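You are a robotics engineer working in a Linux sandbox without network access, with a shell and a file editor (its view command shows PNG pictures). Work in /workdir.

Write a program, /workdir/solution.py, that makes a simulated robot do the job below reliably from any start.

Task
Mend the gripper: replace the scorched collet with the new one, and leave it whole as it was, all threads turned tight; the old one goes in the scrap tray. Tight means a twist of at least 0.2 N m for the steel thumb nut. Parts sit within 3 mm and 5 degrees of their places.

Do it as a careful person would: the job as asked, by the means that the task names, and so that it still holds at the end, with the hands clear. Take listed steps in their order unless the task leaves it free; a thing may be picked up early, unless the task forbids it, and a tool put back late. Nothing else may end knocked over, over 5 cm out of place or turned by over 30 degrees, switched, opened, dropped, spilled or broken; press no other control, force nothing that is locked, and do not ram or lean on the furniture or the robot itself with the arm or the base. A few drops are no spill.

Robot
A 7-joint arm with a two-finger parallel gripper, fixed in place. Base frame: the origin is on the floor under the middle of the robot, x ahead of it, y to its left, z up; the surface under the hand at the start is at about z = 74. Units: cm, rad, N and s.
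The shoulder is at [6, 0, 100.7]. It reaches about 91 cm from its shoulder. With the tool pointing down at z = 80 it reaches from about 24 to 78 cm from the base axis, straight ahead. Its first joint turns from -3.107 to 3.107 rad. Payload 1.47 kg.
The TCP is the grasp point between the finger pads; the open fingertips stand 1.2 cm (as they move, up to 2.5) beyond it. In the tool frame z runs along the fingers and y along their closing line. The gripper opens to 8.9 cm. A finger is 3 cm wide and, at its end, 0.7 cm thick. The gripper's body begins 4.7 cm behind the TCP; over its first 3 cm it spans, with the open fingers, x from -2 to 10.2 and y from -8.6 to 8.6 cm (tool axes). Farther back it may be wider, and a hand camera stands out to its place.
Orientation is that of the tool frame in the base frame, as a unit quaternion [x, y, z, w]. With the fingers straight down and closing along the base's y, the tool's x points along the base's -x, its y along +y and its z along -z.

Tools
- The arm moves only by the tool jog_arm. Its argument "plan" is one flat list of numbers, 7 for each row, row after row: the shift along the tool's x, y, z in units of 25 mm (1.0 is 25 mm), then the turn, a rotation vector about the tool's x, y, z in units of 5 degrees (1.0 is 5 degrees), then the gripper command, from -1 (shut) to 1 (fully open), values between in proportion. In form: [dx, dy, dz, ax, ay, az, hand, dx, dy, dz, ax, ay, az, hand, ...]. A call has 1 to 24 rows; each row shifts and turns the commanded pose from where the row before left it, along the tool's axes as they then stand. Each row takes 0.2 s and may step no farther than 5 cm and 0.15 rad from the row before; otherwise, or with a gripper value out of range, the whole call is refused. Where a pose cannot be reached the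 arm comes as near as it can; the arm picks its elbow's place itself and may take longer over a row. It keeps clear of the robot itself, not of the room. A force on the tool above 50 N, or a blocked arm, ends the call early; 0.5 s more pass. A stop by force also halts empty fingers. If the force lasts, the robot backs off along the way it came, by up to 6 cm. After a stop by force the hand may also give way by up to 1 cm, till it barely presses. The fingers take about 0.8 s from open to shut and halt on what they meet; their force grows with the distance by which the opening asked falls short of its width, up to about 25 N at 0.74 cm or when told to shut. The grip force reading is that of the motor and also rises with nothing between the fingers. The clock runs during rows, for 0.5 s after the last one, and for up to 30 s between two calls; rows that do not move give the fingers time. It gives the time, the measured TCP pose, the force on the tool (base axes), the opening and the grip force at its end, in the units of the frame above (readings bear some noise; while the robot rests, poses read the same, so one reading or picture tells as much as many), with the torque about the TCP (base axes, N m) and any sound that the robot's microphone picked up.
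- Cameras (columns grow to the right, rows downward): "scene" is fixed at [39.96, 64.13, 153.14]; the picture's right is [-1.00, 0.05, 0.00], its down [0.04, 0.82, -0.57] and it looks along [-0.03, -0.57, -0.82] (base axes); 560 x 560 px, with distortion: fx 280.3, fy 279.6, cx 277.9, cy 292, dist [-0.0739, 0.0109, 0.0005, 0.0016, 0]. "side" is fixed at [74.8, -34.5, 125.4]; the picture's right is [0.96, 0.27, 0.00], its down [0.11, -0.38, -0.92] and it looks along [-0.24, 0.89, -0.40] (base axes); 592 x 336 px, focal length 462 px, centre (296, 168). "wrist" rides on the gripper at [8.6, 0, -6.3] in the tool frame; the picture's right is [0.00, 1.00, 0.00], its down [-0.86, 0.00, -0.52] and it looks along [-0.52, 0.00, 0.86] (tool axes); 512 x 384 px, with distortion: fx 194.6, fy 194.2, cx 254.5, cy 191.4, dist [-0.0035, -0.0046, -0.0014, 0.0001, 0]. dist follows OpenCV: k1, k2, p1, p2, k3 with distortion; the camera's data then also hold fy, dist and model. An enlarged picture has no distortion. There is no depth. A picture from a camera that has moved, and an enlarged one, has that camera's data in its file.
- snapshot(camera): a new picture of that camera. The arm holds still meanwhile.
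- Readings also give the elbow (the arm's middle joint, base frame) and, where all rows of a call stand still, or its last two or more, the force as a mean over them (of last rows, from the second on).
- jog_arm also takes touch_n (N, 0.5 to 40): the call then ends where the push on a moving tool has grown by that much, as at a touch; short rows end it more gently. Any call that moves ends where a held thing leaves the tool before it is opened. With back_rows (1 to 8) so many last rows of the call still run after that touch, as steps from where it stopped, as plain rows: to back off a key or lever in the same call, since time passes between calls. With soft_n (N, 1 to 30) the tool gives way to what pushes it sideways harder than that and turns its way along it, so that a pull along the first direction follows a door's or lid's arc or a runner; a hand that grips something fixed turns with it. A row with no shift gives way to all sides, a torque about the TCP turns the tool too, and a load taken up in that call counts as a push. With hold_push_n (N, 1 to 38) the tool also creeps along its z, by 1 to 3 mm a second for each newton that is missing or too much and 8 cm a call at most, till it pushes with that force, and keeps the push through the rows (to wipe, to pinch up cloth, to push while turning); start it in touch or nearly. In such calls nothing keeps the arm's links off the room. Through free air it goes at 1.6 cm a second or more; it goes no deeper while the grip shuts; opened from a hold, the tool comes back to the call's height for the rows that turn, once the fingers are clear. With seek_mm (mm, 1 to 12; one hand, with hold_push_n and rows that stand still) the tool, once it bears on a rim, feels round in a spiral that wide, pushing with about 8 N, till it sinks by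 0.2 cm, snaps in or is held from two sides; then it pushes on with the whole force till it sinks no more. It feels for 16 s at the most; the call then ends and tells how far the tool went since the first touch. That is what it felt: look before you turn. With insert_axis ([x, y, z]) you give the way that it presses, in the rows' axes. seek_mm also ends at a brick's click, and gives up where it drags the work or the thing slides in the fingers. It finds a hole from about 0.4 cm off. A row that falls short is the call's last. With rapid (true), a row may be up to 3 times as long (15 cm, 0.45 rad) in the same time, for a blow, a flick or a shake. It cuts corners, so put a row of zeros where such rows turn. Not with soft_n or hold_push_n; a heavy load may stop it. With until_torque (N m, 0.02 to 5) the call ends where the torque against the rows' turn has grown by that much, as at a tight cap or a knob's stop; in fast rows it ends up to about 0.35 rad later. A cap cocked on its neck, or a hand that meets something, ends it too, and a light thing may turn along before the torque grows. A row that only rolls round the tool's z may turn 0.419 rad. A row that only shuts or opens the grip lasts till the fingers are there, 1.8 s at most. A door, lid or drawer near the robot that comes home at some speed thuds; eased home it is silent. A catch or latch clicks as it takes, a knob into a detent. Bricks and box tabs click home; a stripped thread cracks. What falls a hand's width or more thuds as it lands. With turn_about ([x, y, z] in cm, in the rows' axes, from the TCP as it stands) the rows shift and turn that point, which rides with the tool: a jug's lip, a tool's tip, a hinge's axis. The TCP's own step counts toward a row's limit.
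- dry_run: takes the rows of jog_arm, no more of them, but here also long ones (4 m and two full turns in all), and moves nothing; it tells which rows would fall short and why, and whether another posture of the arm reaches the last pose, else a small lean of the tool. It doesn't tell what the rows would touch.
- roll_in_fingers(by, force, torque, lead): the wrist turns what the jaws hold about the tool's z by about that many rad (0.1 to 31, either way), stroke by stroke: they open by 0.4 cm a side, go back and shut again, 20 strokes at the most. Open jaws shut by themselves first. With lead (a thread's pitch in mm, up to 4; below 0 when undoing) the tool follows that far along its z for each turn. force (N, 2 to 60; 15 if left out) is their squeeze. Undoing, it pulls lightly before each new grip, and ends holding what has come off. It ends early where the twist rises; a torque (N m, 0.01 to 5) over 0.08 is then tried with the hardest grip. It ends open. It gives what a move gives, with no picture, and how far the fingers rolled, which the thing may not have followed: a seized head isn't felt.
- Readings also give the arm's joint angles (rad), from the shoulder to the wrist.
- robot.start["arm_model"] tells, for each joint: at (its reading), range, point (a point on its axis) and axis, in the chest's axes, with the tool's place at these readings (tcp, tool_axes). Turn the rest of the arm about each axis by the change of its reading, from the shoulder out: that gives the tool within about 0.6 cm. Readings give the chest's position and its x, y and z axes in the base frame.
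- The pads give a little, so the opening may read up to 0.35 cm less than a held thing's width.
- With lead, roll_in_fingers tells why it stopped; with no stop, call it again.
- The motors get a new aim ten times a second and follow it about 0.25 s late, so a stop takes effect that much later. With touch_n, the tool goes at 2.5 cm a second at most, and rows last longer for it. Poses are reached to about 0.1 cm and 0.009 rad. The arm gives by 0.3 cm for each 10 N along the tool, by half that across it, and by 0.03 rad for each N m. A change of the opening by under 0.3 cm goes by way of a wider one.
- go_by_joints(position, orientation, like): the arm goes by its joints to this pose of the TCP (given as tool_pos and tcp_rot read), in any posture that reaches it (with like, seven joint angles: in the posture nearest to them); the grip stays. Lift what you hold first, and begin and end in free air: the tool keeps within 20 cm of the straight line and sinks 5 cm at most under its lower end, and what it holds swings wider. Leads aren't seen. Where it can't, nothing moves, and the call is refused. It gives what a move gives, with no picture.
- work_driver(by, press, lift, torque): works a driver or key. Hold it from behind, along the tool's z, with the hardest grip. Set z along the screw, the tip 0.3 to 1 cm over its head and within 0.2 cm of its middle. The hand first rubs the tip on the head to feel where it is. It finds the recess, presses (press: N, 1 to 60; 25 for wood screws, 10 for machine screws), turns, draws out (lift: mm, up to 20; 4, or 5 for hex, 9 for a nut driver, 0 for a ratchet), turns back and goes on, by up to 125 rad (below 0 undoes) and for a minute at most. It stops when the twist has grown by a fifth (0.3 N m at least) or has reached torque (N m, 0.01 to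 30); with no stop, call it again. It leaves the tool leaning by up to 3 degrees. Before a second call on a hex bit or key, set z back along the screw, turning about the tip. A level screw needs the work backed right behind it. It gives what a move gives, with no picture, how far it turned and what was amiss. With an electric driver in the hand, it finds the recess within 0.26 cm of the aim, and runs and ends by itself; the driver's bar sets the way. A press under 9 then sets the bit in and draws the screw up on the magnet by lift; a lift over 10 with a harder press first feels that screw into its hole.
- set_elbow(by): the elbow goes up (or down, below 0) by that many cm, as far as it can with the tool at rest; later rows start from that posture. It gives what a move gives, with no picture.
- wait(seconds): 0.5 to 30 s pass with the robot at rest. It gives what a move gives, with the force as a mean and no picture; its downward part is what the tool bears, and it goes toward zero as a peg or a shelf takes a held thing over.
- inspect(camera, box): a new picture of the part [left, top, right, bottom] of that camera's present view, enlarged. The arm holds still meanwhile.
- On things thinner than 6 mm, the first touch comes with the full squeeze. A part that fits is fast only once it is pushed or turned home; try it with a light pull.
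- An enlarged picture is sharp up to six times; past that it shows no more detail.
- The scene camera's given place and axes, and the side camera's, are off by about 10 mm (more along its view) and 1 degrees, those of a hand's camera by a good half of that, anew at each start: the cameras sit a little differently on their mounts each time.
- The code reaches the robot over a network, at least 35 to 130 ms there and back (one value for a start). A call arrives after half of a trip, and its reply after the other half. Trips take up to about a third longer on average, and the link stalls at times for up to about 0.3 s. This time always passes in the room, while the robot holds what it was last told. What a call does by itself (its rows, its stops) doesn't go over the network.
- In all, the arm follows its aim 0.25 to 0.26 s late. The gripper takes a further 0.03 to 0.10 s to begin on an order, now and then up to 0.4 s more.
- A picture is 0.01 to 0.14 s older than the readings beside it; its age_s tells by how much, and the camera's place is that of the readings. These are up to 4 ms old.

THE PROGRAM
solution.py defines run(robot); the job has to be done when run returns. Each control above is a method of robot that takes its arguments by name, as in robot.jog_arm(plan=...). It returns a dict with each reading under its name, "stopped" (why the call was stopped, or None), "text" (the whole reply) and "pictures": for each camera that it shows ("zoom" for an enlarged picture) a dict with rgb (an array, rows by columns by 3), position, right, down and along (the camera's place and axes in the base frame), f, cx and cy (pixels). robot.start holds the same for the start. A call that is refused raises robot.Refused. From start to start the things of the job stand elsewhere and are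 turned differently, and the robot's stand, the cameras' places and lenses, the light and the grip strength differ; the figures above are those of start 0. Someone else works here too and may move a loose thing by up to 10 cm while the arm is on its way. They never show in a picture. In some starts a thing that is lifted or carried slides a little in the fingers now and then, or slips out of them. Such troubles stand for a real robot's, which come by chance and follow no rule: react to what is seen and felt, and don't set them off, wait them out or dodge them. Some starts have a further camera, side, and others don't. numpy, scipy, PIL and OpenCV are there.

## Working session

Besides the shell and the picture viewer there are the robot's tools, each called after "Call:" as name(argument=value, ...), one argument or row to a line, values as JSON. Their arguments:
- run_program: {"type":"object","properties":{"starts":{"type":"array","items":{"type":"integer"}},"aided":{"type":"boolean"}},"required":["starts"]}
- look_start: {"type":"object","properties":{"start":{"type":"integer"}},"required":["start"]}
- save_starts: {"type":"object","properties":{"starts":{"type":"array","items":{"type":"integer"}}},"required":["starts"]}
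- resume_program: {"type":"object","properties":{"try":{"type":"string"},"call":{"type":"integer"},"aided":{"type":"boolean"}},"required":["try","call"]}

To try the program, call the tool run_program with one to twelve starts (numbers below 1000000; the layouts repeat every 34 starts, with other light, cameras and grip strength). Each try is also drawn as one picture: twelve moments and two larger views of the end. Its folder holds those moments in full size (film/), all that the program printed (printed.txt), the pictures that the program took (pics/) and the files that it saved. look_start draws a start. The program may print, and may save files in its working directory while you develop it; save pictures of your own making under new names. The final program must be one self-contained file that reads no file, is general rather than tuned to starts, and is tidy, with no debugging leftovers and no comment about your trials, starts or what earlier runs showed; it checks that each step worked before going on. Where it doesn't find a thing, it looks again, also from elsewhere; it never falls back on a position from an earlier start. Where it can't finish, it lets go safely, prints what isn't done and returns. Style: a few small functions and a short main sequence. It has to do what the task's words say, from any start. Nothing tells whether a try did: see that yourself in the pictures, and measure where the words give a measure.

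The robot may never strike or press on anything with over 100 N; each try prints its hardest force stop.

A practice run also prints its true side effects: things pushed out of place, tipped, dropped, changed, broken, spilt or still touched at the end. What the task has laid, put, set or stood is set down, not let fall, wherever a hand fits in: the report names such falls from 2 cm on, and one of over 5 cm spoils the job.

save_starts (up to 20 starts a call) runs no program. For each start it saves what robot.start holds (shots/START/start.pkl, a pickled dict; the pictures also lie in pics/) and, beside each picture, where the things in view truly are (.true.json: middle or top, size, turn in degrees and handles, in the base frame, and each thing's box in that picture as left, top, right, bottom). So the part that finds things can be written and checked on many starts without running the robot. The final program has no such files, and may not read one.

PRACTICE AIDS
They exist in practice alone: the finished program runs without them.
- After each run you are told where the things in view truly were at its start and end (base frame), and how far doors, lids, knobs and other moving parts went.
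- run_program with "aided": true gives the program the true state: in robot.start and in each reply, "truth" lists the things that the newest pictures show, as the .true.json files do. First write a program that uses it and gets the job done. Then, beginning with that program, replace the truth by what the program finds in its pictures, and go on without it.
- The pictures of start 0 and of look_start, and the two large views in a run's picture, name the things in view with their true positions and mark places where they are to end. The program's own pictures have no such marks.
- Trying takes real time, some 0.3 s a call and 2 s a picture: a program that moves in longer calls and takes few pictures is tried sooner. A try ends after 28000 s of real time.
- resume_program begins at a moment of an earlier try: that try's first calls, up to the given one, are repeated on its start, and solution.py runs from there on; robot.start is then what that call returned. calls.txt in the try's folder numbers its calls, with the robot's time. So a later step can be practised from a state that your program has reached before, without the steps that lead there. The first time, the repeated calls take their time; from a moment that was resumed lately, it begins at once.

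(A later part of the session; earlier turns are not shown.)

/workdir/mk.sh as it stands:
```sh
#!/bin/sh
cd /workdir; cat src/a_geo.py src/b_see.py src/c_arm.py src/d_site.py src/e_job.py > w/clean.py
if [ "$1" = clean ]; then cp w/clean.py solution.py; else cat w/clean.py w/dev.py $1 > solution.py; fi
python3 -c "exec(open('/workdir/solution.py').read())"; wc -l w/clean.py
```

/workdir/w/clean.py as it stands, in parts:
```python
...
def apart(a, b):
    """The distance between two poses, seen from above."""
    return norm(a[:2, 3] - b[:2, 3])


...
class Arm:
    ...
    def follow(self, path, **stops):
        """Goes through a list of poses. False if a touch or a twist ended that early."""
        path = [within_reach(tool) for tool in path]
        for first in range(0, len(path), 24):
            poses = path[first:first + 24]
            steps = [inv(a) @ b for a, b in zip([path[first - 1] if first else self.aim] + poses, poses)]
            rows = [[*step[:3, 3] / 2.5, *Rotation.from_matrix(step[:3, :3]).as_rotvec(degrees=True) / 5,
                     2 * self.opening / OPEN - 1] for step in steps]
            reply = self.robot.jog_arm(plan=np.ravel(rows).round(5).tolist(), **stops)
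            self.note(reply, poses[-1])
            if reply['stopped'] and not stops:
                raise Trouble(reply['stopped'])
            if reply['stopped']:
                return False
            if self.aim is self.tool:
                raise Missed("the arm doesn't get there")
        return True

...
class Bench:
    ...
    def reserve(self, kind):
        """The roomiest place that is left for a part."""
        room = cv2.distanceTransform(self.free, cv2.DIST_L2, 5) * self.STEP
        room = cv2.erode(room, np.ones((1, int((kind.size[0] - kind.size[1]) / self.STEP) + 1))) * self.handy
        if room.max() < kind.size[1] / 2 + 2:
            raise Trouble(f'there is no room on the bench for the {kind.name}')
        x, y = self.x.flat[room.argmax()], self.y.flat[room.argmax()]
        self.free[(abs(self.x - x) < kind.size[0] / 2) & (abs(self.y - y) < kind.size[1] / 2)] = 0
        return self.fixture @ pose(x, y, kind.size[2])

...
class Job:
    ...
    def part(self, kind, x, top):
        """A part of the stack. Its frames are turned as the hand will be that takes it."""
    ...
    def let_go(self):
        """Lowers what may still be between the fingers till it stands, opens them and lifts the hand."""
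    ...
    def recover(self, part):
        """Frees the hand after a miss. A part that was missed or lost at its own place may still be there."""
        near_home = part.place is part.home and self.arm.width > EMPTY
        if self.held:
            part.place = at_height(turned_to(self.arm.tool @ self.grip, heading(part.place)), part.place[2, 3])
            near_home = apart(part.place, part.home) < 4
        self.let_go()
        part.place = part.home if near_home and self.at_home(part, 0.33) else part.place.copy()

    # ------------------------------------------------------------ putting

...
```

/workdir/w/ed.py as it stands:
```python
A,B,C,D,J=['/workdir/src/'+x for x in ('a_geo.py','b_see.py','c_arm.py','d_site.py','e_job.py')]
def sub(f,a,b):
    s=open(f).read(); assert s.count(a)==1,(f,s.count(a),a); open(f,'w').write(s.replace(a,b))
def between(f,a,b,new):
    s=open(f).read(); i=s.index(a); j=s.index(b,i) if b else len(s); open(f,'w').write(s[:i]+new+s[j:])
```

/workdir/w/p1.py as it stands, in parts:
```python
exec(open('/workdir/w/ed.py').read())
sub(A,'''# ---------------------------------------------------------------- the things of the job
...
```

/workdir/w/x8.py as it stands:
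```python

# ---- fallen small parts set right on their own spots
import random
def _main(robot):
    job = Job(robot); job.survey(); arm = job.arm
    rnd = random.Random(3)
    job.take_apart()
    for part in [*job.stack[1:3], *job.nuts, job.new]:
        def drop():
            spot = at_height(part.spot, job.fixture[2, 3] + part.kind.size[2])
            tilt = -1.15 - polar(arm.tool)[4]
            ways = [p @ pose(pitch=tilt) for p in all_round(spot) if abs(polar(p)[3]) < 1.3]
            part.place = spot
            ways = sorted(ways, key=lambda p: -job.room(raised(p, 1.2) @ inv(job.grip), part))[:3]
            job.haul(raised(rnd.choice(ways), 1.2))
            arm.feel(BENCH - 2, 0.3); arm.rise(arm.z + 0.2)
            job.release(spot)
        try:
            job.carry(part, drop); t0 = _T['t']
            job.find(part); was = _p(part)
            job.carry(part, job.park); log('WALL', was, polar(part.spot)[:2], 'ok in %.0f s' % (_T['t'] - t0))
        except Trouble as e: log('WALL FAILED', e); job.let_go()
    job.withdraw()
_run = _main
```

Call:
run_program(
  starts=[19,21,53,55],
  aided=true,
)

```text
start 19: the program ran to its end; ended at 1076 s after 584 calls; force stops 0; side effects: none; picture: runs/041_start19/film.png
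truly, at the start (base frame, cm): collet middle [19.6, 60.5, 81.8], turned 0.0 degrees; new collet middle [45.0, 53.2, 76.0], turned 135.0 degrees; collet middle [26.8, 60.5, 81.8], turned 0.0 degrees; collet middle [30.4, 60.5, 81.8], turned 0.0 degrees; silver keeper plate middle [25.0, 60.5, 80.6], turned 0.0 degrees; black stripper plate middle [25.0, 60.5, 83.4], turned 0.0 degrees; white spacer middle [33.8, 60.5, 82.0], turned 0.0 degrees; steel thumb nut middle [16.2, 60.5, 84.5], turned 0.0 degrees; steel thumb nut middle [33.8, 60.5, 84.5], turned 0.0 degrees; scorched collet middle [23.2, 60.5, 81.8], turned 0.0 degrees; scrap top [1.9, 61.0, 74.4], turned -1.0 degrees
truly, at the end (base frame, cm):

start 21: the program ran to its end; ended at 1395 s after 679 calls; force stops 0; side effects: none; picture: runs/041_start21/film.png
truly, at the start (base frame, cm): collet middle [24.6, 60.5, 81.8], turned 0.0 degrees; new collet middle [37.0, 45.0, 76.0], turned 176.0 degrees; collet middle [31.8, 60.5, 81.8], turned 0.0 degrees; collet middle [35.4, 60.5, 81.8], turned 0.0 degrees; silver keeper plate middle [30.0, 60.5, 80.6], turned 0.0 degrees; black stripper plate middle [30.0, 60.5, 83.4], turned 0.0 degrees; white spacer middle [38.8, 60.5, 82.0], turned 0.0 degrees; steel thumb nut middle [21.2, 60.5, 84.5], turned 0.0 degrees; steel thumb nut middle [38.8, 60.5, 84.5], turned 0.0 degrees; scorched collet middle [28.2, 60.5, 81.8], turned 0.0 degrees; scrap top [7.9, 69.6, 74.4], turned -20.0 degrees
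truly, at the end (base frame, cm): collet middle [24.6, 60.5, 81.8], turned 0.0 degrees; new collet middle [2.6, 58.0, 76.0], turned 35.0 degrees; collet middle [31.8, 60.5, 81.8], turned 0.0 degrees; collet middle [35.4, 60.5, 81.8], turned 0.0 degrees; silver keeper plate middle [-5.4, 48.0, 74.4], turned 0.0 degrees; black stripper plate middle [19.3, 37.1, 74.4], turned 0.0 degrees; white spacer middle [-5.5, 59.6, 75.0], turned -132.0 degrees; white spacer middle [0.1, 36.1, 75.0], turned 34.0 degrees; steel thumb nut middle [53.7, 39.5, 74.7], turned -100.0 degrees; steel thumb nut middle [43.6, 35.6, 74.7], turned 89.0 degrees; scorched collet middle [28.2, 60.5, 81.8], turned 0.0 degrees; scrap top [7.9, 69.6, 74.4], turned -20.0 degrees; scrap tray middle [7.9, 69.6, 75.5], turned -20.0 degrees

start 53: the program ran to its end; ended at 1219 s after 592 calls; force stops 0; side effects: none; picture: runs/041_start53/film.png
truly, at the start (base frame, cm): collet middle [19.6, 60.5, 81.8], turned 0.0 degrees; new collet middle [45.0, 53.2, 76.0], turned 135.0 degrees; collet middle [26.8, 60.5, 81.8], turned 0.0 degrees; collet middle [30.4, 60.5, 81.8], turned 0.0 degrees; silver keeper plate middle [25.0, 60.5, 80.6], turned 0.0 degrees; black stripper plate middle [25.0, 60.5, 83.4], turned 0.0 degrees; white spacer middle [16.2, 60.5, 82.0], turned 0.0 degrees; steel thumb nut middle [16.2, 60.5, 84.5], turned 0.0 degrees; steel thumb nut middle [33.8, 60.5, 84.5], turned 0.0 degrees; scorched collet middle [23.2, 60.5, 81.8], turned 0.0 degrees; scrap top [1.9, 61.0, 74.4], turned -1.0 degrees
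truly, at the end (base frame, cm):

start 55: the program ran to its end; ended at 1663 s after 816 calls; force stops 0; side effects: none; picture: runs/041_start55/film.png
truly, at the start (base frame, cm): collet middle [24.6, 60.5, 81.8], turned 0.0 degrees; new collet middle [37.0, 45.0, 76.0], turned 176.0 degrees; collet middle [31.8, 60.5, 81.8], turned 0.0 degrees; collet middle [35.4, 60.5, 81.8], turned 0.0 degrees; silver keeper plate middle [30.0, 60.5, 80.6], turned 0.0 degrees; black stripper plate middle [30.0, 60.5, 83.4], turned 0.0 degrees; white spacer middle [21.2, 60.5, 82.0], turned 0.0 degrees; white spacer middle [38.8, 60.5, 82.0], turned 0.0 degrees; steel thumb nut middle [21.2, 60.5, 84.5], turned 0.0 degrees; steel thumb nut middle [38.8, 60.5, 84.5], turned 0.0 degrees; scorched collet middle [28.2, 60.5, 81.8], turned 0.0 degrees; scrap top [7.9, 69.6, 74.4], turned -20.0 degrees
truly, at the end (base frame, cm): collet middle [24.6, 60.5, 81.8], turned 0.0 degrees; new collet middle [2.6, 58.1, 76.0], turned 49.0 degrees; collet middle [31.8, 60.5, 81.8], turned 0.0 degrees; collet middle [35.4, 60.5, 81.8], turned 0.0 degrees; silver keeper plate middle [-5.7, 48.4, 74.4], turned 0.0 degrees; black stripper plate middle [18.5, 37.0, 74.4], turned 0.0 degrees; white spacer middle [-0.9, 37.1, 75.0], turned 133.0 degrees; white spacer middle [-5.5, 60.1, 75.0], turned -41.0 degrees; steel thumb nut middle [53.5, 39.5, 74.7], turned 126.0 degrees; steel thumb nut middle [43.6, 35.4, 74.7], turned 49.0 degrees; scorched collet middle [28.2, 60.5, 81.8], turned 0.0 degrees; scrap top [7.9, 69.6, 74.4], turned -20.0 degrees; scrap tray middle [7.9, 69.6, 75.5], turned -20.0 degrees
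```

```bash
cd /workdir; grep '^WALL ' runs/041_*/log.txt; grep -c "meet the robot" runs/041_*/log.txt; grep -n "RAISED" runs/041_*/log.txt | cut -c1-200 | head -60
```

```text
runs/041_start19/log.txt:WALL spacer LYING [ 0.91 45.62] ok in 88 s
runs/041_start19/log.txt:WALL spacer LYING [ 1.94 36.39] ok in 146 s
runs/041_start19/log.txt:WALL thumb nut [ 1.14 41.18] ok in 39 s
runs/041_start19/log.txt:WALL FAILED the thumb nut couldn't be moved
runs/041_start19/log.txt:WALL FAILED the new collet couldn't be moved
runs/041_start21/log.txt:WALL spacer LYING [ 1.76 60.63] ok in 83 s
runs/041_start21/log.txt:WALL spacer LYING [ 1.74 36.53] ok in 105 s
runs/041_start21/log.txt:WALL thumb nut [ 0.69 61.74] ok in 39 s
runs/041_start21/log.txt:WALL thumb nut LYING [ 0.76 51.61] ok in 130 s
runs/041_start21/log.txt:WALL new collet LYING [ 1.63 58.13] ok in 304 s
runs/041_start53/log.txt:WALL spacer LYING [ 1.73 48.6 ] ok in 121 s
runs/041_start53/log.txt:WALL spacer LYING [ 0.84 44.97] ok in 84 s
runs/041_start53/log.txt:WALL thumb nut LYING [ 1.05 43.91] ok in 94 s
runs/041_start53/log.txt:WALL thumb nut LYING [ 1.9  50.77] ok in 86 s
runs/041_start53/log.txt:WALL new collet LYING [ 0.96 52.02] ok in 117 s
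runs/041_start55/log.txt:WALL spacer LYING [ 1.76 37.68] ok in 80 s
runs/041_start55/log.txt:WALL spacer LYING [ 1.76 61.11] ok in 191 s
runs/041_start55/log.txt:WALL thumb nut LYING [ 0.69 61.76] ok in 116 s
runs/041_start55/log.txt:WALL thumb nut LYING [ 0.76 51.62] ok in 122 s
runs/041_start55/log.txt:WALL new collet LYING [ 1.63 58.12] ok in 124 s
runs/041_start19/log.txt:72
runs/041_start21/log.txt:8
runs/041_start53/log.txt:0
runs/041_start55/log.txt:7
runs/041_start19/log.txt:584: TAKE RAISED Missed("the arm doesn't get there")
runs/041_start19/log.txt:607: TAKE RAISED Missed("the arm doesn't get there")
runs/041_start19/log.txt:896:   FEEL RAISED Missed("the arm doesn't get there")
runs/041_start19/log.txt:897: SET_DOWN RAISED Missed("the arm doesn't get there")
runs/041_start19/log.txt:898: SET_RIGHT RAISED Missed("the arm doesn't get there")
runs/041_start19/log.txt:907:   FEEL RAISED Missed("the arm doesn't get there")
runs/041_start19/log.txt:910: FIND RAISED Missed("the arm doesn't get there")
runs/041_start19/log.txt:915:   FEEL RAISED Missed("the arm doesn't get there")
runs/041_start19/log.txt:918: FIND RAISED Missed("the arm doesn't get there")
runs/041_start19/log.txt:923:   FEEL RAISED Missed("the arm doesn't get there")
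runs/041_start19/log.txt:926: FIND RAISED Missed("the arm doesn't get there")
runs/041_start19/log.txt:931:   FEEL RAISED Missed("the arm doesn't get there")
runs/041_start19/log.txt:934: FIND RAISED Missed("the arm doesn't get there")
runs/041_start19/log.txt:939:   FEEL RAISED Missed("the arm doesn't get there")
runs/041_start19/log.txt:942: FIND RAISED Missed("the arm doesn't get there")
runs/041_start19/log.txt:947:   FEEL RAISED Missed("the arm doesn't get there")
runs/041_start19/log.txt:950: FIND RAISED Missed("the arm doesn't get there")
runs/041_start19/log.txt:955:   FEEL RAISED Missed("the arm doesn't get there")
runs/041_start19/log.txt:958: FIND RAISED Missed("the arm doesn't get there")
runs/041_start19/log.txt:963:   FEEL RAISED Missed("the arm doesn't get there")
runs/041_start19/log.txt:966: FIND RAISED Missed("the arm doesn't get there")
runs/041_start19/log.txt:971:   FEEL RAISED Missed("the arm doesn't get there")
runs/041_start19/log.txt:974: FIND RAISED Missed("the arm doesn't get there")
runs/041_start19/log.txt:979:   FEEL RAISED Missed("the arm doesn't get there")
runs/041_start19/log.txt:982: FIND RAISED Missed("the arm doesn't get there")
runs/041_start19/log.txt:987:   FEEL RAISED Missed("the arm doesn't get there")
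runs/041_start19/log.txt:990: FIND RAISED Missed("the arm doesn't get there")
runs/041_start19/log.txt:995:   FEEL RAISED Missed("the arm doesn't get there")
runs/041_start19/log.txt:998: FIND RAISED Missed("the arm doesn't get there")
runs/041_start19/log.txt:1003:   FEEL RAISED Missed("the arm doesn't get there")
runs/041_start19/log.txt:1006: FIND RAISED Missed("the arm doesn't get there")
runs/041_start19/log.txt:1011:   FEEL RAISED Missed("the arm doesn't get there")
runs/041_start19/log.txt:1014: FIND RAISED Missed("the arm doesn't get there")
runs/041_start19/log.txt:1019:   FEEL RAISED Missed("the arm doesn't get there")
runs/041_start19/log.txt:1022: FIND RAISED Missed("the arm doesn't get there")
runs/041_start19/log.txt:1027:   FEEL RAISED Missed("the arm doesn't get there")
runs/041_start19/log.txt:1028:CARRY RAISED Trouble("the thumb nut couldn't be moved")
runs/041_start19/log.txt:1033:   FEEL RAISED Missed("the arm doesn't get there")
runs/041_start19/log.txt:1037: FIND RAISED Missed("the arm doesn't get there")
runs/041_start19/log.txt:1042:   FEEL RAISED Missed("the arm doesn't get there")
runs/041_start19/log.txt:1045: FIND RAISED Missed("the arm doesn't get there")
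runs/041_start19/log.txt:1050:   FEEL RAISED Missed("the arm doesn't get there")
runs/041_start19/log.txt:1053: FIND RAISED Missed("the arm doesn't get there")
runs/041_start19/log.txt:1058:   FEEL RAISED Missed("the arm doesn't get there")
runs/041_start19/log.txt:1061: FIND RAISED Missed("the arm doesn't get there")
runs/041_start19/log.txt:1066:   FEEL RAISED Missed("the arm doesn't get there")
runs/041_start19/log.txt:1069: FIND RAISED Missed("the arm doesn't get there")
runs/041_start19/log.txt:1074:   FEEL RAISED Missed("the arm doesn't get there")
runs/041_start19/log.txt:1077: FIND RAISED Missed("the arm doesn't get there")
runs/041_start19/log.txt:1082:   FEEL RAISED Missed("the arm doesn't get there")
runs/041_start19/log.txt:1085: FIND RAISED Missed("the arm doesn't get there")
runs/041_start19/log.txt:1090:   FEEL RAISED Missed("the arm doesn't get there")
runs/041_start19/log.txt:1093: FIND RAISED Missed("the arm doesn't get there")
runs/041_start19/log.txt:1098:   FEEL RAISED Missed("the arm doesn't get there")
runs/041_start19/log.txt:1101: FIND RAISED Missed("the arm doesn't get there")
runs/041_start19/log.txt:1106:   FEEL RAISED Missed("the arm doesn't get there")
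runs/041_start19/log.txt:1109: FIND RAISED Missed("the arm doesn't get there")
runs/041_start19/log.txt:1114:   FEEL RAISED Missed("the arm doesn't get there")
runs/041_start19/log.txt:1117: FIND RAISED Missed("the arm doesn't get there")
runs/041_start19/log.txt:1122:   FEEL RAISED Missed("the arm doesn't get there")
```

```bash
cd /workdir; sed -n '575,612p;878,925p' runs/041_start19/log.txt | cut -c1-330; grep -h "meet the robot" runs/041_start21/log.txt runs/041_start55/log.txt | cut -c1-150;  grep -n "go_by_joints" runs/041_start19/calls.txt | head -20 | cut -c1-400
```

```text
     fit   <lambda>   -> [-0.066, 0.027, 0.0, 0.0, 0.0, 0.0] 0.44 (0.0s)
  recognise spacer [-7.78 34.59 75.98][163.9   0.    0. ] -> 0.40 [-8.34 34.69 75.98][163.9   0.    0. ] truth [([-7.8, 34.6, 74.7], -104.0, 90)] (0.0s)
   candidates spacer LYING [-7.78 34.59 74.78][163.9   0.    0. ] 2.0 0.1 -> ['0.88 [-7.78 34.59 74.78]', '0.36 [-6.98 34.47 74.78]', '0.24 [-7.9  33.8  74.78]'] (0.1s)
  recognise spacer LYING [-7.78 34.59 74.78][163.9   0.    0. ] -> 0.88 [-7.78 34.59 74.78][-16.1   0.    0. ] ERR [ 0.02 -0.01  0.08] yaw -104.0 tilt 90 (0.1s)
 TAKE 692.4 spacer LYING
  grasps spacer LYING -> [-8.82 34.9  77.04][163.9  25.8  -0. ] polar [ 1.97 37.91 77.04  0.89  0.45 -0.  ] room 5.0 (0.9s)
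     . 695.6 [-5.76 29.72 91.05][112.  -30.9  -0.2] aim [-0.08  0.01 -0.05] F [-0.8, 0.2, 0.0] Tz 0.0 w 3.79 0.0 q3 0.04 q5 0.075 q7 -0.058 ez 123.94 
     . 699.0 [-8.26 33.96 90.22][155.4  16.3  -0.2] aim [-0.56  0.94 -0.22] F [0.7, 0.5, 0.4] Tz 0.01 w 3.79 0.1 q3 -0.536 q5 -0.234 q7 -0.51 ez 130.54 {'out of reach, approached as far as the arm can': "row 11 (row 11: the arm would meet the robot's body; short by 0.5 cm and 0.105 rad)"}
     . 701.1 [-8.47 34.14 88.27][155.3  16.3  -0.1] aim [0. 0. 0.] F [0.0, -0.6, -0.3] Tz -0.01 w 3.79 0.1 q3 -0.916 q5 -0.246 q7 -0.49 ez 130.01 {'out of reach, approached as far as the arm can': "row 5 (row 5: the arm would meet the robot's body; short by 0.5 cm and 0.0 rad)"}
 TAKE RAISED Missed("the arm doesn't get there")
RECOVER 701.1 spacer LYING
 LET_GO 701.1
     . 702.0 [-8.48 34.14 88.29][155.4  16.3  -0.2] aim [ 0.01  0.   -0.02] F [0.3, -0.3, 0.1] Tz 0.04 w 3.79 0.1 q3 -0.916 q5 -0.246 q7 -0.49 ez 130.01 
     . 703.6 [-8.5  34.13 90.05][155.4  16.3  -0.2] aim [ 0.03  0.01 -0.05] F [-0.6, 0.0, -0.3] Tz 0.01 w 3.79 0.0 q3 -0.894 q5 -0.271 q7 -0.473 ez 130.13 
   feel 90.0 0.5 -> True z 90.05 (0.0s)
 FIND 703.6 spacer LYING
  UNWIND 703.6 1.949756303661438
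     . 704.4 [-8.49 34.14 90.03][155.4  16.3  -0.2] aim [0.02 0.   0.02] F [-0.8, 0.3, 0.6] Tz -0.01 w 3.79 0.1 q3 -0.784 q5 -0.255 q7 -0.487 ez 130.15 
     . 706.0 [ -8.51  34.13 104.07][155.5  -0.1   0.2] aim [ 0.01  0.   -0.07] F [0.1, -0.1, 0.6] Tz 0.01 w 3.79 0.1 q3 -0.548 q5 -0.223 q7 -0.531 ez 129.29 
     . 707.8 [-13.23  48.28 103.96][111.8   0.1  -0.2] aim [0. 0. 0.] F [0.6, -0.4, -0.7] Tz -0.02 w 3.79 0.2 q3 0.171 q5 -0.028 q7 0.017 ez 129.0 
     . 710.8 [-5.93 29.81 90.94][111.5 -30.9   0.3] aim [ 0.09 -0.08  0.06] F [0.0, 0.3, 0.3] Tz -0.02 w 3.79 0.0 q3 -0.066 q5 -0.103 q7 0.065 ez 124.11 
   shot 30 [198, 137, 322, 230]
   candidates spacer [-7.78 34.59 75.98][-16.1   0.    0. ] 2.0 0.1 -> ['0.40 [-8.38 34.66 75.98]', '0.36 [-7.32 34.36 75.98]', '0.14 [-6.53 34.23 75.98]'] (0.0s)
     fit   <lambda>   -> [0.027, 0.015, 0.001, 0.0, 0.0, 0.0] 0.43 (0.0s)
     fit   <lambda>   -> [0.065, 0.049, 0.0, 0.0, 0.0, 0.0] 0.46 (0.0s)
  recognise spacer [-7.78 34.59 75.98][-16.1   0.    0. ] -> 0.40 [-8.35 34.67 75.98][-16.1   0.    0. ] truth [([-7.8, 34.6, 74.7], -104.0, 90)] (0.0s)
   candidates spacer LYING [-7.78 34.59 74.78][-16.1   0.    0. ] 2.0 0.1 -> ['0.86 [-7.78 34.59 74.78]', '0.35 [-6.91 34.34 74.78]', '0.24 [-8.57 34.72 74.78]'] (0.1s)
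  recognise spacer LYING [-7.78 34.59 74.78][-16.1   0.    0. ] -> 0.86 [-7.78 34.59 74.78][-17.4   0.    0. ] ERR [ 0.02 -0.01  0.08] yaw -104.0 tilt 90 (0.1s)
 TAKE 710.8 spacer LYING
  grasps spacer LYING -> [-6.74 34.27 77.04][-17.4  25.8  -0. ] polar [ 1.93 36.56 77.04 -2.23  0.45 -0.  ] room 4.9 (0.8s)
     . 713.7 [-5.93 29.82 90.95][111.5 -30.9   0.3] aim [ 0.09 -0.09  0.05] F [-0.4, 0.1, 1.2] Tz 0.02 w 3.79 0.0 q3 -0.066 q5 -0.103 q7 0.065 ez 123.89 
     . 714.9 [-6.   30.2  90.86][ 99.9 -25.9   0.2] aim [0. 0. 0.] F [-0.1, 0.7, 0.6] Tz 0.02 w 3.79 0.0 q3 0.108 q5 -0.073 q7 0.312 ez 125.67 {'out of reach, approached as far as the arm can': "row 3 (row 3: the arm would meet the robot's body; short by 0.2 cm and 0.122 rad)"}
 TAKE RAISED Missed("the arm doesn't get there")
RECOVER 714.9 spacer LYING
 LET_GO 714.9
     . 715.9 [-6.   30.2  90.87][100.  -25.9   0.2] aim [ 0.    0.   -0.01] F [0.1, 0.2, 0.7] Tz 0.01 w 3.79 0.0 q3 0.108 q5 -0.073 q7 0.311 ez 125.67 
     . 716.9 [-6.   30.2  90.87][100.  -25.9   0.2] aim [0. 0. 0.] F [0.0, -0.7, -0.2] Tz 0.02 w 3.79 0.0 q3 0.108 q5 -0.073 q7 0.311 ez 125.67 
   feel 90.87 0.5 -> True z 90.87 (0.0s)
  grasps thumb nut LYING -> [ 9.09 36.27 77.02][-151.4   25.8   -0. ] polar [ 1.49 36.4  77.02  2.15  0.45 -0.  ] room 4.6 (0.8s)
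     . 950.6 [10.08 31.66 90.87][ 82.8 -31.   -0.1] aim [0.01 0.08 0.13] F [0.7, -0.2, 0.5] Tz -0.03 w 4.27 0.1 q3 0.239 q5 0.389 q7 -0.243 ez 123.49 
     . 955.6 [ 9.08 36.27 89.9 ][-151.2   26.     0.2] aim [ 0.01 -0.    0.1 ] F [0.2, -0.4, 0.5] Tz 0.03 w 4.27 0.1 q3 0.112 q5 -0.59 q7 -1.548 ez 129.86 
     . 960.4 [ 9.09 36.28 80.36][-151.3   26.     0.2] aim [ 0.   -0.01  0.01] F [1.0, 0.1, -0.2] Tz 0.0 w 4.27 0.0 q3 0.176 q5 -0.977 q7 -1.164 ez 130.44 
   settle [ 9.09 36.27 80.37][-151.4   25.8   -0. ] 0.08 -> off [-0.    0.01 -0.01] (0.0s)
     . 963.6 [ 9.18 36.27 77.03][-151.3   26.     0.1] aim [-0.09 -0.   -0.01] F [-0.3, -1.3, 0.0] Tz 0.01 w 4.27 0.1 q3 0.169 q5 -1.194 q7 -0.963 ez 129.56 
   feel 77.01856060958768 0.3 -> True z 77.03 (0.0s)
     . 965.0 [ 9.18 36.26 77.03][-151.3   26.     0.1] aim [-0.09  0.01 -0.01] F [-0.2, -0.4, 0.5] Tz 0.01 w 2.71 27.3 q3 0.169 q5 -1.194 q7 -0.963 ez 129.56 
     . 968.2 [ 9.1  36.26 81.67][-151.3   26.     0.1] aim [-0.01  0.01 -0.04] F [-0.2, 0.5, 0.0] Tz 0.0 w 2.71 28.1 q3 0.19 q5 -0.897 q7 -1.239 ez 130.43 
   feel 81.63375709303465 0.4 -> True z 81.67 (0.0s)
 SET_RIGHT 968.2
  roomiest  -> [10.52 37.5  75.43][25.8  0.   0. ] polar [ 1.49 36.88 76.26 -1.04 -1.12 -0.  ] room 3.4 (0.0s)
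 SET_DOWN 968.2 [10.52 37.5  75.43][25.8  0.   0. ]
  HAUL 968.2 [10.52 37.5  75.43][25.8  0.   0. ]
     . 969.0 [ 9.13 36.24 82.39][-151.3   26.     0.2] aim [-0.04  0.03 -0.02] F [-0.1, 0.0, -1.1] Tz 0.0 w 2.71 28.0 q3 0.187 q5 -0.855 q7 -1.279 ez 130.49 
     . 975.5 [ 9.1  36.54 82.4 ][ 62.3 -46.5   0.3] aim [-0.09  0.12 -0.03] F [0.2, -0.3, -0.2] Tz -0.01 w 2.71 27.5 q3 0.002 q5 0.88 q7 0.042 ez 128.4 
     . 976.3 [ 9.06 36.58 82.4 ][ 62.3 -46.5   0.3] aim [-0.07  0.18 -0.03] F [-0.3, 0.0, -0.3] Tz 0.0 w 2.71 27.6 q3 0.002 q5 0.883 q7 0.04 ez 128.42 {'out of reach, approached as far as the arm can': "row 1 (row 1: the arm would meet the robot's body; short by 0.0 cm and 0.122 rad)"}
     . 979.3 [ 8.32 35.23 77.44][ 62.3 -46.5   0.3] aim [0. 0. 0.] F [0.0, 0.3, -0.6] Tz -0.01 w 2.71 28.0 q3 0.082 q5 0.744 q7 0.251 ez 123.64 
   FEEL RAISED Missed("the arm doesn't get there")
 SET_DOWN RAISED Missed("the arm doesn't get there")
 SET_RIGHT RAISED Missed("the arm doesn't get there")
RECOVER 979.3 thumb nut
 LET_GO 979.3
     . 980.3 [ 8.33 35.23 77.44][ 62.3 -46.5   0.3] aim [-0.01  0.    0.  ] F [0.1, -0.4, 0.2] Tz 0.01 w 2.71 28.2 q3 0.082 q5 0.744 q7 0.251 ez 123.64 
     . 981.7 [ 8.33 35.21 76.98][ 62.4 -46.8   0.2] aim [0. 0. 0.] F [-0.4, -0.6, 0.6] Tz 0.01 w 2.71 27.3 q3 0.082 q5 0.731 q7 0.269 ez 123.28 {'stopped': "stopped in row 4: touch; the commanded pose now lies on the row's line, as far along as the tool got", 'stopped in row 4': "touch; the commanded pose now lies on the row's l
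     . 982.7 [ 8.33 35.21 77.  ][ 62.8 -46.3  -0.4] aim [0. 0. 0.] F [-0.4, -0.1, 0.5] Tz -0.01 w 2.71 27.9 q3 0.086 q5 0.745 q7 0.25 ez 123.78 {'stopped': "stopped in row 2: touch; the commanded pose now lies on the row's line, as far along as the tool got", 'stopped in row 2': "touch; the commanded pose now lies on the row's l
   feel 74.0 0.3 -> False z 77.00 (0.0s)
     . 983.9 [ 8.35 35.3  77.  ][ 62.8 -46.3  -0.4] aim [-0.02 -0.09  0.  ] F [0.3, -0.5, 0.1] Tz -0.02 w 4.08 0.0 q3 0.084 q5 0.744 q7 0.248 ez 123.68 
     . 986.5 [ 8.35 35.25 81.28][ 62.8 -46.3  -0.3] aim [0. 0. 0.] F [-0.1, 0.2, -0.7] Tz -0.02 w 4.08 0.0 q3 0.171 q5 0.908 q7 0.073 ez 127.74 {'out of reach, approached as far as the arm can': "row 10 (row 10: the arm would meet the robot's body; short by 0.5 cm and 0.0 rad)"}
   FEEL RAISED Missed("the arm doesn't get there")
 FIND 986.5 thumb nut
     . 987.2 [ 8.37 35.25 81.28][ 62.8 -46.3  -0.3] aim [0. 0. 0.] F [-0.4, -0.4, 0.7] Tz 0.01 w 4.08 0.0 q3 0.171 q5 0.908 q7 0.073 ez 127.74 {'out of reach, approached as far as the arm can': "row 1 (row 1: the arm would meet the robot's body; short by 2.8 cm and 0.0 rad)"}
 FIND RAISED Missed("the arm doesn't get there")
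RECOVER 987.2 thumb nut
 LET_GO 987.2
     . 988.2 [ 8.37 35.25 81.28][ 62.8 -46.3  -0.3] aim [0. 0. 0.] F [0.4, 0.2, 0.6] Tz 0.02 w 4.08 0.1 q3 0.171 q5 0.908 q7 0.073 ez 127.74 
     . 989.0 [ 8.37 35.25 81.28][ 62.8 -46.3  -0.3] aim [0. 0. 0.] F [0.3, 0.6, 0.1] Tz 0.02 w 4.08 0.2 q3 0.171 q5 0.908 q7 0.073 ez 127.74 {'out of reach, approached as far as the arm can': "row 1 (row 1: the arm would meet the robot's body; short by 0.5 cm and 0.0 rad)"}
   FEEL RAISED Missed("the arm doesn't get there")
 FIND 989.0 thumb nut
     . 989.9 [ 8.37 35.25 81.28][ 62.8 -46.3  -0.3] aim [0. 0. 0.] F [0.5, -0.9, -0.2] Tz -0.02 w 4.08 0.1 q3 0.171 q5 0.908 q7 0.073 ez 127.74 {'out of reach, approached as far as the arm can': "row 1 (row 1: the arm would meet the robot's body; short by 2.9 cm and 0.0 rad)"}
 FIND RAISED Missed("the arm doesn't get there")
RECOVER 989.9 thumb nut
 LET_GO 989.9
     . 990.9 [ 8.37 35.25 81.28][ 62.8 -46.3  -0.3] aim [0. 0. 0.] F [0.4, 0.0, 1.1] Tz -0.01 w 4.08 0.0 q3 0.171 q5 0.908 q7 0.073 ez 127.74 
     . 991.7 [ 8.37 35.25 81.28][ 62.8 -46.3  -0.3] aim [0. 0. 0.] F [-0.6, -0.3, 0.0] Tz -0.01 w 4.08 0.1 q3 0.171 q5 0.908 q7 0.073 ez 127.74 {'out of reach, approached as far as the arm can': "row 1 (row 1: the arm would meet the robot's body; short by 0.5 cm and 0.0 rad)"}
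   FEEL RAISED Missed("the arm doesn't get there")
 FIND 991.7 thumb nut
     . 992.5 [ 8.37 35.25 81.28][ 62.8 -46.3  -0.3] aim [0. 0. 0.] F [-0.4, 1.2, 0.1] Tz -0.01 w 4.08 0.1 q3 0.171 q5 0.908 q7 0.073 ez 127.74 {'out of reach, approached as far as the arm can': "row 1 (row 1: the arm would meet the robot's body; short by 2.9 cm and 0.0 rad)"}
     . 715.5 [-2.17 35.6  84.87][179.3  25.4   0.4] aim [0. 0. 0.] F [-0.8, -0.2, 0.2] Tz -0.01 w 3.8 0.0 q3 -0.768 q5 -0.485 q7 -0.798 ez 130.1 {'out
     . 748.0 [-1.13 35.45 82.46][ 11.  -28.5   0.2] aim [-1.06 -0.18 -0.12] F [0.6, -0.3, 0.1] Tz -0.01 w 1.48 20.6 q3 0.106 q5 -0.658 q7 2.309 ez 129
     . 1162.2 [ 2.52 56.35 80.34][ 93.5 -64.1  -0.1] aim [0. 0. 0.] F [0.3, 0.4, 0.4] Tz 0.02 w 2.54 20.8 q3 -0.778 q5 3.06 q7 -2.681 ez 123.62 {'out 
     . 1163.9 [ 2.51 56.34 80.34][ 93.5 -64.1  -0.1] aim [0. 0. 0.] F [0.1, 0.1, 0.8] Tz 0.04 w 2.54 20.5 q3 -0.778 q5 3.06 q7 -2.681 ez 123.71 {'out 
     . 1249.6 [ 2.6  56.4  80.44][ 94.3 -63.9  -1. ] aim [0. 0. 0.] F [0.1, -0.1, -0.7] Tz -0.01 w 2.47 20.9 q3 -0.78 q5 3.06 q7 -2.688 ez 123.47 {'ou
     . 1251.3 [ 2.59 56.41 80.45][ 94.1 -64.   -1. ] aim [0. 0. 0.] F [1.0, -0.9, -0.2] Tz -0.03 w 2.47 21.0 q3 -0.78 q5 3.06 q7 -2.688 ez 123.47 {'ou
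     . 1338.6 [ 2.62 56.52 80.01][ 93.4 -64.2   0.1] aim [-0.01 -0.   -1.46] F [0.1, 0.0, 1.0] Tz 0.01 w 2.51 21.3 q3 -0.782 q5 3.056 q7 -2.663 ez 123
     . 1345.5 [ 2.79 56.5  79.4 ][ 93.4 -64.2   0.1] aim [0. 0. 0.] F [-0.4, -0.8, 0.0] Tz -0.03 w 2.51 20.8 q3 -0.792 q5 3.056 q7 -2.637 ez 122.19 {'
     . 620.4 [ 0.22 34.51 81.57][ 63.4 -32.1   0.1] aim [0. 0. 0.] F [0.5, -0.6, 0.4] Tz -0.01 w 1.57 22.7 q3 0.754 q5 -1.278 q7 1.918 ez 129.93 {'out
     . 626.4 [ 0.16 34.45 77.85][ 63.4 -32.1  -0. ] aim [0. 0. 0.] F [0.3, -0.6, 0.2] Tz 0.03 w 1.57 22.7 q3 -1.257 q5 -1.758 q7 2.309 ez 129.9 {'out 
     . 695.3 [-0.18 37.98 81.68][ 46.6 -45.9  -0. ] aim [0. 0. 0.] F [-0.2, -0.1, -0.6] Tz -0.02 w 1.59 22.7 q3 0.166 q5 -1.433 q7 2.459 ez 129.92 {'o
     . 706.2 [-0.21 38.02 84.12][ 46.5 -45.8   0.1] aim [0. 0. 0.] F [-1.0, -0.8, 0.4] Tz 0.03 w 3.0 0.0 q3 1.813 q5 -1.536 q7 2.402 ez 128.15 {'out o
     . 819.4 [-2.84 36.78 82.54][ 70.3 -33.9   0.1] aim [0. 0. 0.] F [0.5, -0.1, -0.1] Tz -0.02 w 1.48 23.3 q3 0.812 q5 -1.407 q7 1.969 ez 130.34 {'ou
     . 831.3 [-2.83 36.76 82.97][ 70.2 -33.8   0.3] aim [0. 0. 0.] F [-0.6, 0.5, 0.4] Tz -0.02 w 2.95 0.0 q3 1.963 q5 -1.637 q7 1.984 ez 127.83 {'out 
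     . 832.0 [-2.83 36.75 82.95][ 70.3 -33.8   0.2] aim [0. 0. 0.] F [-0.3, -0.1, -0.5] Tz 0.0 w 2.95 0.1 q3 1.963 q5 -1.637 q7 1.986 ez 127.86 {'out 
3:3 5.2 s go_by_joints
8:8 13.7 s go_by_joints
36:36 67.4 s go_by_joints
58:58 113.7 s go_by_joints
189:189 380.9 s go_by_joints
208:208 418.4 s go_by_joints
276:276 568.0 s go_by_joints
298:298 614.1 s go_by_joints
334:334 687.9 s go_by_joints
346:346 707.8 s go_by_joints
374:374 759.7 s go_by_joints
389:389 796.1 s go_by_joints
425:425 867.7 s go_by_joints
464:464 943.0 s go_by_joints
584:584 1076.1 s go_by_joints
```

View /workdir/runs/041_start19/film.png

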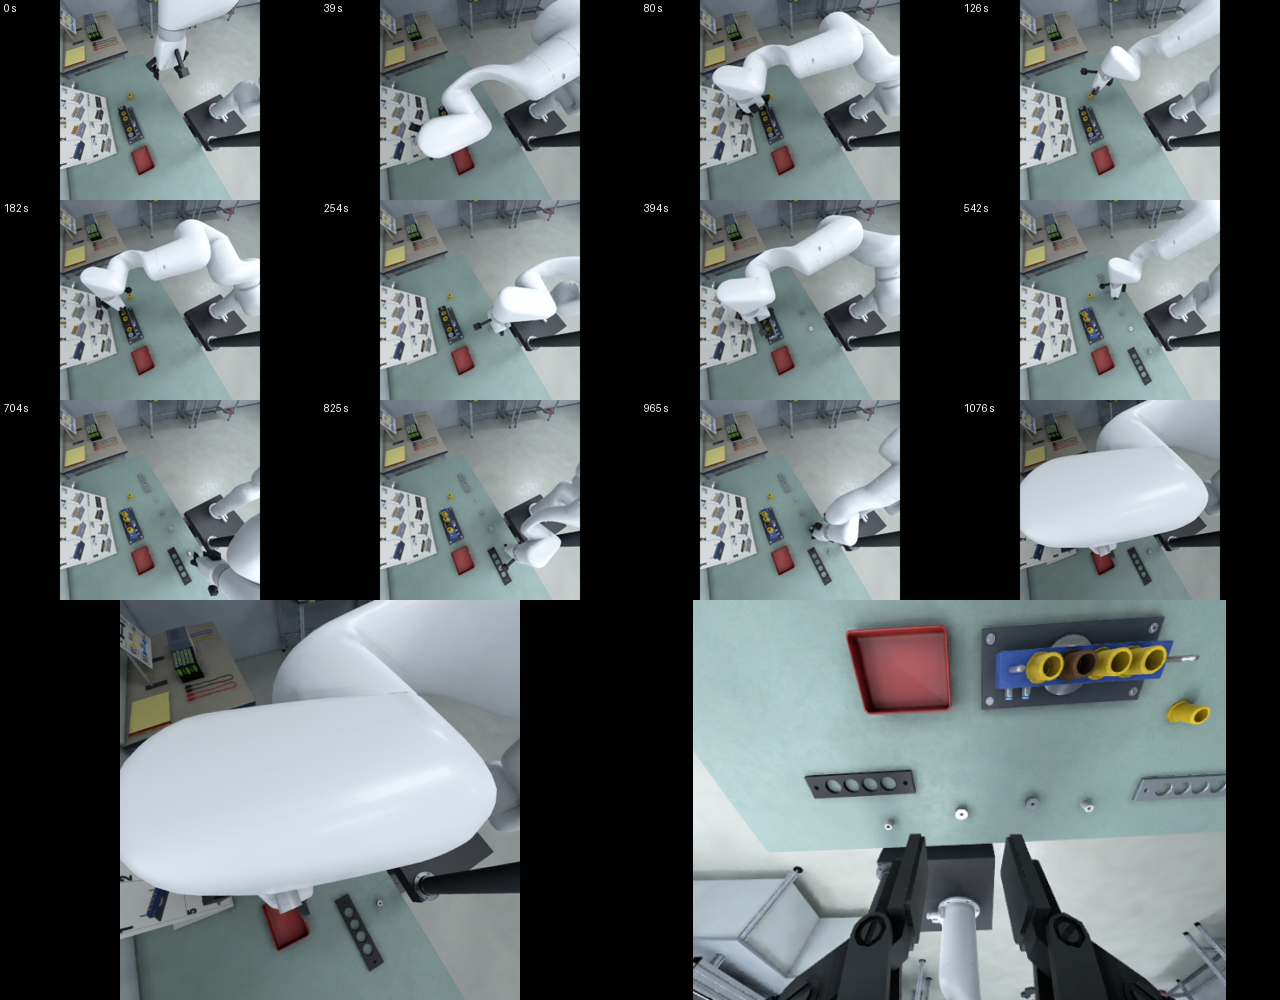

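```bash
cd /workdir; python3 - <<'E'
exec(open('/workdir/w/ed.py').read())
sub(C,"""            if self.aim is self.tool:
                raise""","""            if self.aim is self.tool:
                self.wound_up = True
                raise""")
sub(D,"int((kind.size[0] - kind.size[1]) / self.STEP)","int(np.ptp(kind.size[:2]) / self.STEP)")
sub(J,"""            near_home = apart(part.place, part.home) < 4
        self.let_go()
""","""            near_home = apart(part.place, part.home) < 4
            if self.arm.wound_up and part.kind.small:
                part.spot = self.bench.reserve(part.kind)
        self.let_go()
""")
sub(J,'''        """Frees the hand after a miss. A part that was missed or lost at its own place may still be there."""
''','''        """Frees the hand after a miss. A part that was missed or lost at its own place may still be there.

        One whose spot was awkward for the arm gets another.
        """
''')
E
./mk.sh w/x8.py
```

```text
1093 w/clean.py
```

Call:
run_program(
  starts=[19,21,55,87,89,121,6,1],
  aided=true,
)

```text
start 19: the program ran to its end; ended at 1147 s after 561 calls; force stops 0; side effects: none; picture: runs/042_start19/film.png
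truly, at the start (base frame, cm): collet middle [19.6, 60.5, 81.8], turned 0.0 degrees; new collet middle [45.0, 53.2, 76.0], turned 135.0 degrees; collet middle [26.8, 60.5, 81.8], turned 0.0 degrees; collet middle [30.4, 60.5, 81.8], turned 0.0 degrees; silver keeper plate middle [25.0, 60.5, 80.6], turned 0.0 degrees; black stripper plate middle [25.0, 60.5, 83.4], turned 0.0 degrees; white spacer middle [33.8, 60.5, 82.0], turned 0.0 degrees; steel thumb nut middle [16.2, 60.5, 84.5], turned 0.0 degrees; steel thumb nut middle [33.8, 60.5, 84.5], turned 0.0 degrees; scorched collet middle [23.2, 60.5, 81.8], turned 0.0 degrees; scrap top [1.9, 61.0, 74.4], turned -1.0 degrees
truly, at the end (base frame, cm):

start 21: the program ran to its end; ended at 1336 s after 662 calls; force stops 0; side effects: none; picture: runs/042_start21/film.png
truly, at the start (base frame, cm): collet middle [24.6, 60.5, 81.8], turned 0.0 degrees; new collet middle [37.0, 45.0, 76.0], turned 176.0 degrees; collet middle [31.8, 60.5, 81.8], turned 0.0 degrees; collet middle [35.4, 60.5, 81.8], turned 0.0 degrees; silver keeper plate middle [30.0, 60.5, 80.6], turned 0.0 degrees; black stripper plate middle [30.0, 60.5, 83.4], turned 0.0 degrees; white spacer middle [38.8, 60.5, 82.0], turned 0.0 degrees; steel thumb nut middle [21.2, 60.5, 84.5], turned 0.0 degrees; steel thumb nut middle [38.8, 60.5, 84.5], turned 0.0 degrees; scorched collet middle [28.2, 60.5, 81.8], turned 0.0 degrees; scrap top [7.9, 69.6, 74.4], turned -20.0 degrees
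truly, at the end (base frame, cm): collet middle [24.6, 60.5, 81.8], turned 0.0 degrees; new collet middle [2.4, 58.0, 76.0], turned 18.0 degrees; collet middle [31.8, 60.5, 81.8], turned 0.0 degrees; collet middle [35.4, 60.4, 81.8], turned 0.0 degrees; silver keeper plate middle [-5.5, 47.9, 74.4], turned 0.0 degrees; black stripper plate middle [18.9, 37.0, 74.4], turned 0.0 degrees; white spacer middle [-5.5, 59.6, 75.0], turned 51.0 degrees; white spacer middle [35.6, 33.1, 75.0], turned 170.0 degrees; steel thumb nut middle [53.5, 39.5, 74.7], turned -132.0 degrees; steel thumb nut middle [43.5, 35.7, 74.7], turned 62.0 degrees; scorched collet middle [28.2, 60.5, 81.8], turned 0.0 degrees; scrap top [7.9, 69.6, 74.4], turned -20.0 degrees; scrap tray middle [7.9, 69.6, 75.5], turned -20.0 degrees

start 55: the program ran to its end; ended at 1645 s after 820 calls; force stops 0; side effects: none; picture: runs/042_start55/film.png
truly, at the start (base frame, cm): collet middle [24.6, 60.5, 81.8], turned 0.0 degrees; new collet middle [37.0, 45.0, 76.0], turned 176.0 degrees; collet middle [31.8, 60.5, 81.8], turned 0.0 degrees; collet middle [35.4, 60.5, 81.8], turned 0.0 degrees; silver keeper plate middle [30.0, 60.5, 80.6], turned 0.0 degrees; black stripper plate middle [30.0, 60.5, 83.4], turned 0.0 degrees; white spacer middle [21.2, 60.5, 82.0], turned 0.0 degrees; white spacer middle [38.8, 60.5, 82.0], turned 0.0 degrees; steel thumb nut middle [21.2, 60.5, 84.5], turned 0.0 degrees; steel thumb nut middle [38.8, 60.5, 84.5], turned 0.0 degrees; scorched collet middle [28.2, 60.5, 81.8], turned 0.0 degrees; scrap top [7.9, 69.6, 74.4], turned -20.0 degrees
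truly, at the end (base frame, cm):

start 87: the program ran to its end; ended at 1231 s after 611 calls; force stops 0; side effects: none; picture: runs/042_start87/film.png
truly, at the start (base frame, cm): collet middle [19.6, 60.5, 81.8], turned 0.0 degrees; new collet middle [45.0, 53.2, 76.0], turned 135.0 degrees; collet middle [26.8, 60.5, 81.8], turned 0.0 degrees; collet middle [30.4, 60.5, 81.8], turned 0.0 degrees; silver keeper plate middle [25.0, 60.5, 80.6], turned 0.0 degrees; black stripper plate middle [25.0, 60.5, 83.4], turned 0.0 degrees; white spacer middle [16.2, 60.5, 82.0], turned 0.0 degrees; steel thumb nut middle [16.2, 60.5, 84.5], turned 0.0 degrees; steel thumb nut middle [33.8, 60.5, 84.5], turned 0.0 degrees; scorched collet middle [23.2, 60.5, 81.8], turned 0.0 degrees; scrap top [1.9, 61.0, 74.4], turned -1.0 degrees; scrap tray middle [1.9, 61.0, 75.5], turned -1.0 degrees
truly, at the end (base frame, cm):

start 89: the program ran to its end; ended at 1167 s after 575 calls; force stops 0; side effects: none; picture: runs/042_start89/film.png
truly, at the start (base frame, cm): collet middle [24.6, 60.5, 81.8], turned 0.0 degrees; new collet middle [37.0, 45.0, 76.0], turned 176.0 degrees; collet middle [31.8, 60.5, 81.8], turned 0.0 degrees; collet middle [35.4, 60.5, 81.8], turned 0.0 degrees; silver keeper plate middle [30.0, 60.5, 80.6], turned 0.0 degrees; black stripper plate middle [30.0, 60.5, 83.4], turned 0.0 degrees; white spacer middle [38.8, 60.5, 82.0], turned 0.0 degrees; steel thumb nut middle [21.2, 60.5, 84.5], turned 0.0 degrees; steel thumb nut middle [38.8, 60.5, 84.5], turned 0.0 degrees; scorched collet middle [28.2, 60.5, 81.8], turned 0.0 degrees; scrap top [7.9, 69.6, 74.4], turned -20.0 degrees
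truly, at the end (base frame, cm):

start 121: the program ran to its end; ended at 1367 s after 679 calls; force stops 0; side effects: none; picture: runs/042_start121/film.png
truly, at the start (base frame, cm): collet middle [19.6, 60.5, 81.8], turned 0.0 degrees; new collet middle [45.0, 53.2, 76.0], turned 135.0 degrees; collet middle [26.8, 60.5, 81.8], turned 0.0 degrees; collet middle [30.4, 60.5, 81.8], turned 0.0 degrees; silver keeper plate middle [25.0, 60.5, 80.6], turned 0.0 degrees; black stripper plate middle [25.0, 60.5, 83.4], turned 0.0 degrees; white spacer middle [16.2, 60.5, 82.0], turned 0.0 degrees; white spacer middle [33.8, 60.5, 82.0], turned 0.0 degrees; steel thumb nut middle [16.2, 60.5, 84.5], turned 0.0 degrees; steel thumb nut middle [33.8, 60.5, 84.5], turned 0.0 degrees; scorched collet middle [23.2, 60.5, 81.8], turned 0.0 degrees; scrap top [1.9, 61.0, 74.4], turned -1.0 degrees; scrap tray middle [1.9, 61.0, 75.5], turned -1.0 degrees
truly, at the end (base frame, cm):

start 6: the program ran to its end; ended at 1115 s after 539 calls; force stops 0; side effects: none; picture: runs/042_start6/film.png
truly, at the start (base frame, cm): collet middle [53.1, 46.6, 81.8], turned -45.0 degrees; new collet middle [63.5, 47.3, 76.0], turned -4.0 degrees; collet middle [58.2, 41.5, 81.8], turned -45.0 degrees; collet middle [60.7, 39.0, 81.8], turned -45.0 degrees; silver keeper plate middle [56.9, 42.8, 80.6], turned -45.0 degrees; black stripper plate middle [56.9, 42.8, 83.4], turned -45.0 degrees; white spacer middle [63.1, 36.6, 82.0], turned -45.0 degrees; steel thumb nut middle [50.7, 49.0, 84.5], turned -45.0 degrees; steel thumb nut middle [63.1, 36.6, 84.5], turned -45.0 degrees; scorched collet middle [55.6, 44.1, 81.8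], turned -45.0 degrees; scrap top [40.2, 59.7, 74.4], turned -63.0 degrees
truly, at the end (base frame, cm):

start 1: the program ran to its end; ended at 1088 s after 540 calls; force stops 0; side effects: none; picture: runs/042_start1/film.png
truly, at the start (base frame, cm): collet middle [60.5, -9.6, 81.8], turned -90.0 degrees; new collet middle [71.0, -11.0, 76.0], turned 139.0 degrees; collet middle [60.5, -16.8, 81.8], turned -90.0 degrees; collet middle [60.5, -20.4, 81.8], turned -90.0 degrees; silver keeper plate middle [60.5, -15.0, 80.6], turned -90.0 degrees; black stripper plate middle [60.5, -15.0, 83.4], turned -90.0 degrees; white spacer middle [60.5, -6.2, 82.0], turned -90.0 degrees; steel thumb nut middle [60.5, -6.2, 84.5], turned -90.0 degrees; steel thumb nut middle [60.5, -23.8, 84.5], turned -90.0 degrees; scorched collet middle [60.5, -13.2, 81.8], turned -90.0 degrees; scrap top [62.1, 6.3, 74.4], turned -100.0 degrees
truly, at the end (base frame, cm): collet middle [60.5, -9.6, 81.8], turned -90.0 degrees; new collet middle [42.1, 2.5, 76.0], turned -64.0 degrees; collet middle [60.5, -16.8, 81.8], turned -90.0 degrees; collet middle [60.5, -20.4, 81.8], turned -90.0 degrees; silver keeper plate middle [41.6, -50.5, 74.4], turned -90.0 degrees; black stripper plate middle [44.0, 20.5, 74.4], turned -90.0 degrees; white spacer middle [53.6, -39.5, 75.0], turned 118.0 degrees; white spacer middle [41.6, -6.6, 75.0], turned 102.0 degrees; steel thumb nut middle [38.0, -16.5, 74.7], turned -112.0 degrees; steel thumb nut middle [37.5, -28.9, 74.7], turned 161.0 degrees; scorched collet middle [60.5, -13.2, 81.8], turned -90.0 degrees; scrap top [62.1, 6.3, 74.4], turned -100.0 degrees; scrap tray middle [62.1, 6.3, 75.5], turned -100.0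 degrees; leaflet middle [90.4, -14.4, 87.3], turned -80.0 degrees
```

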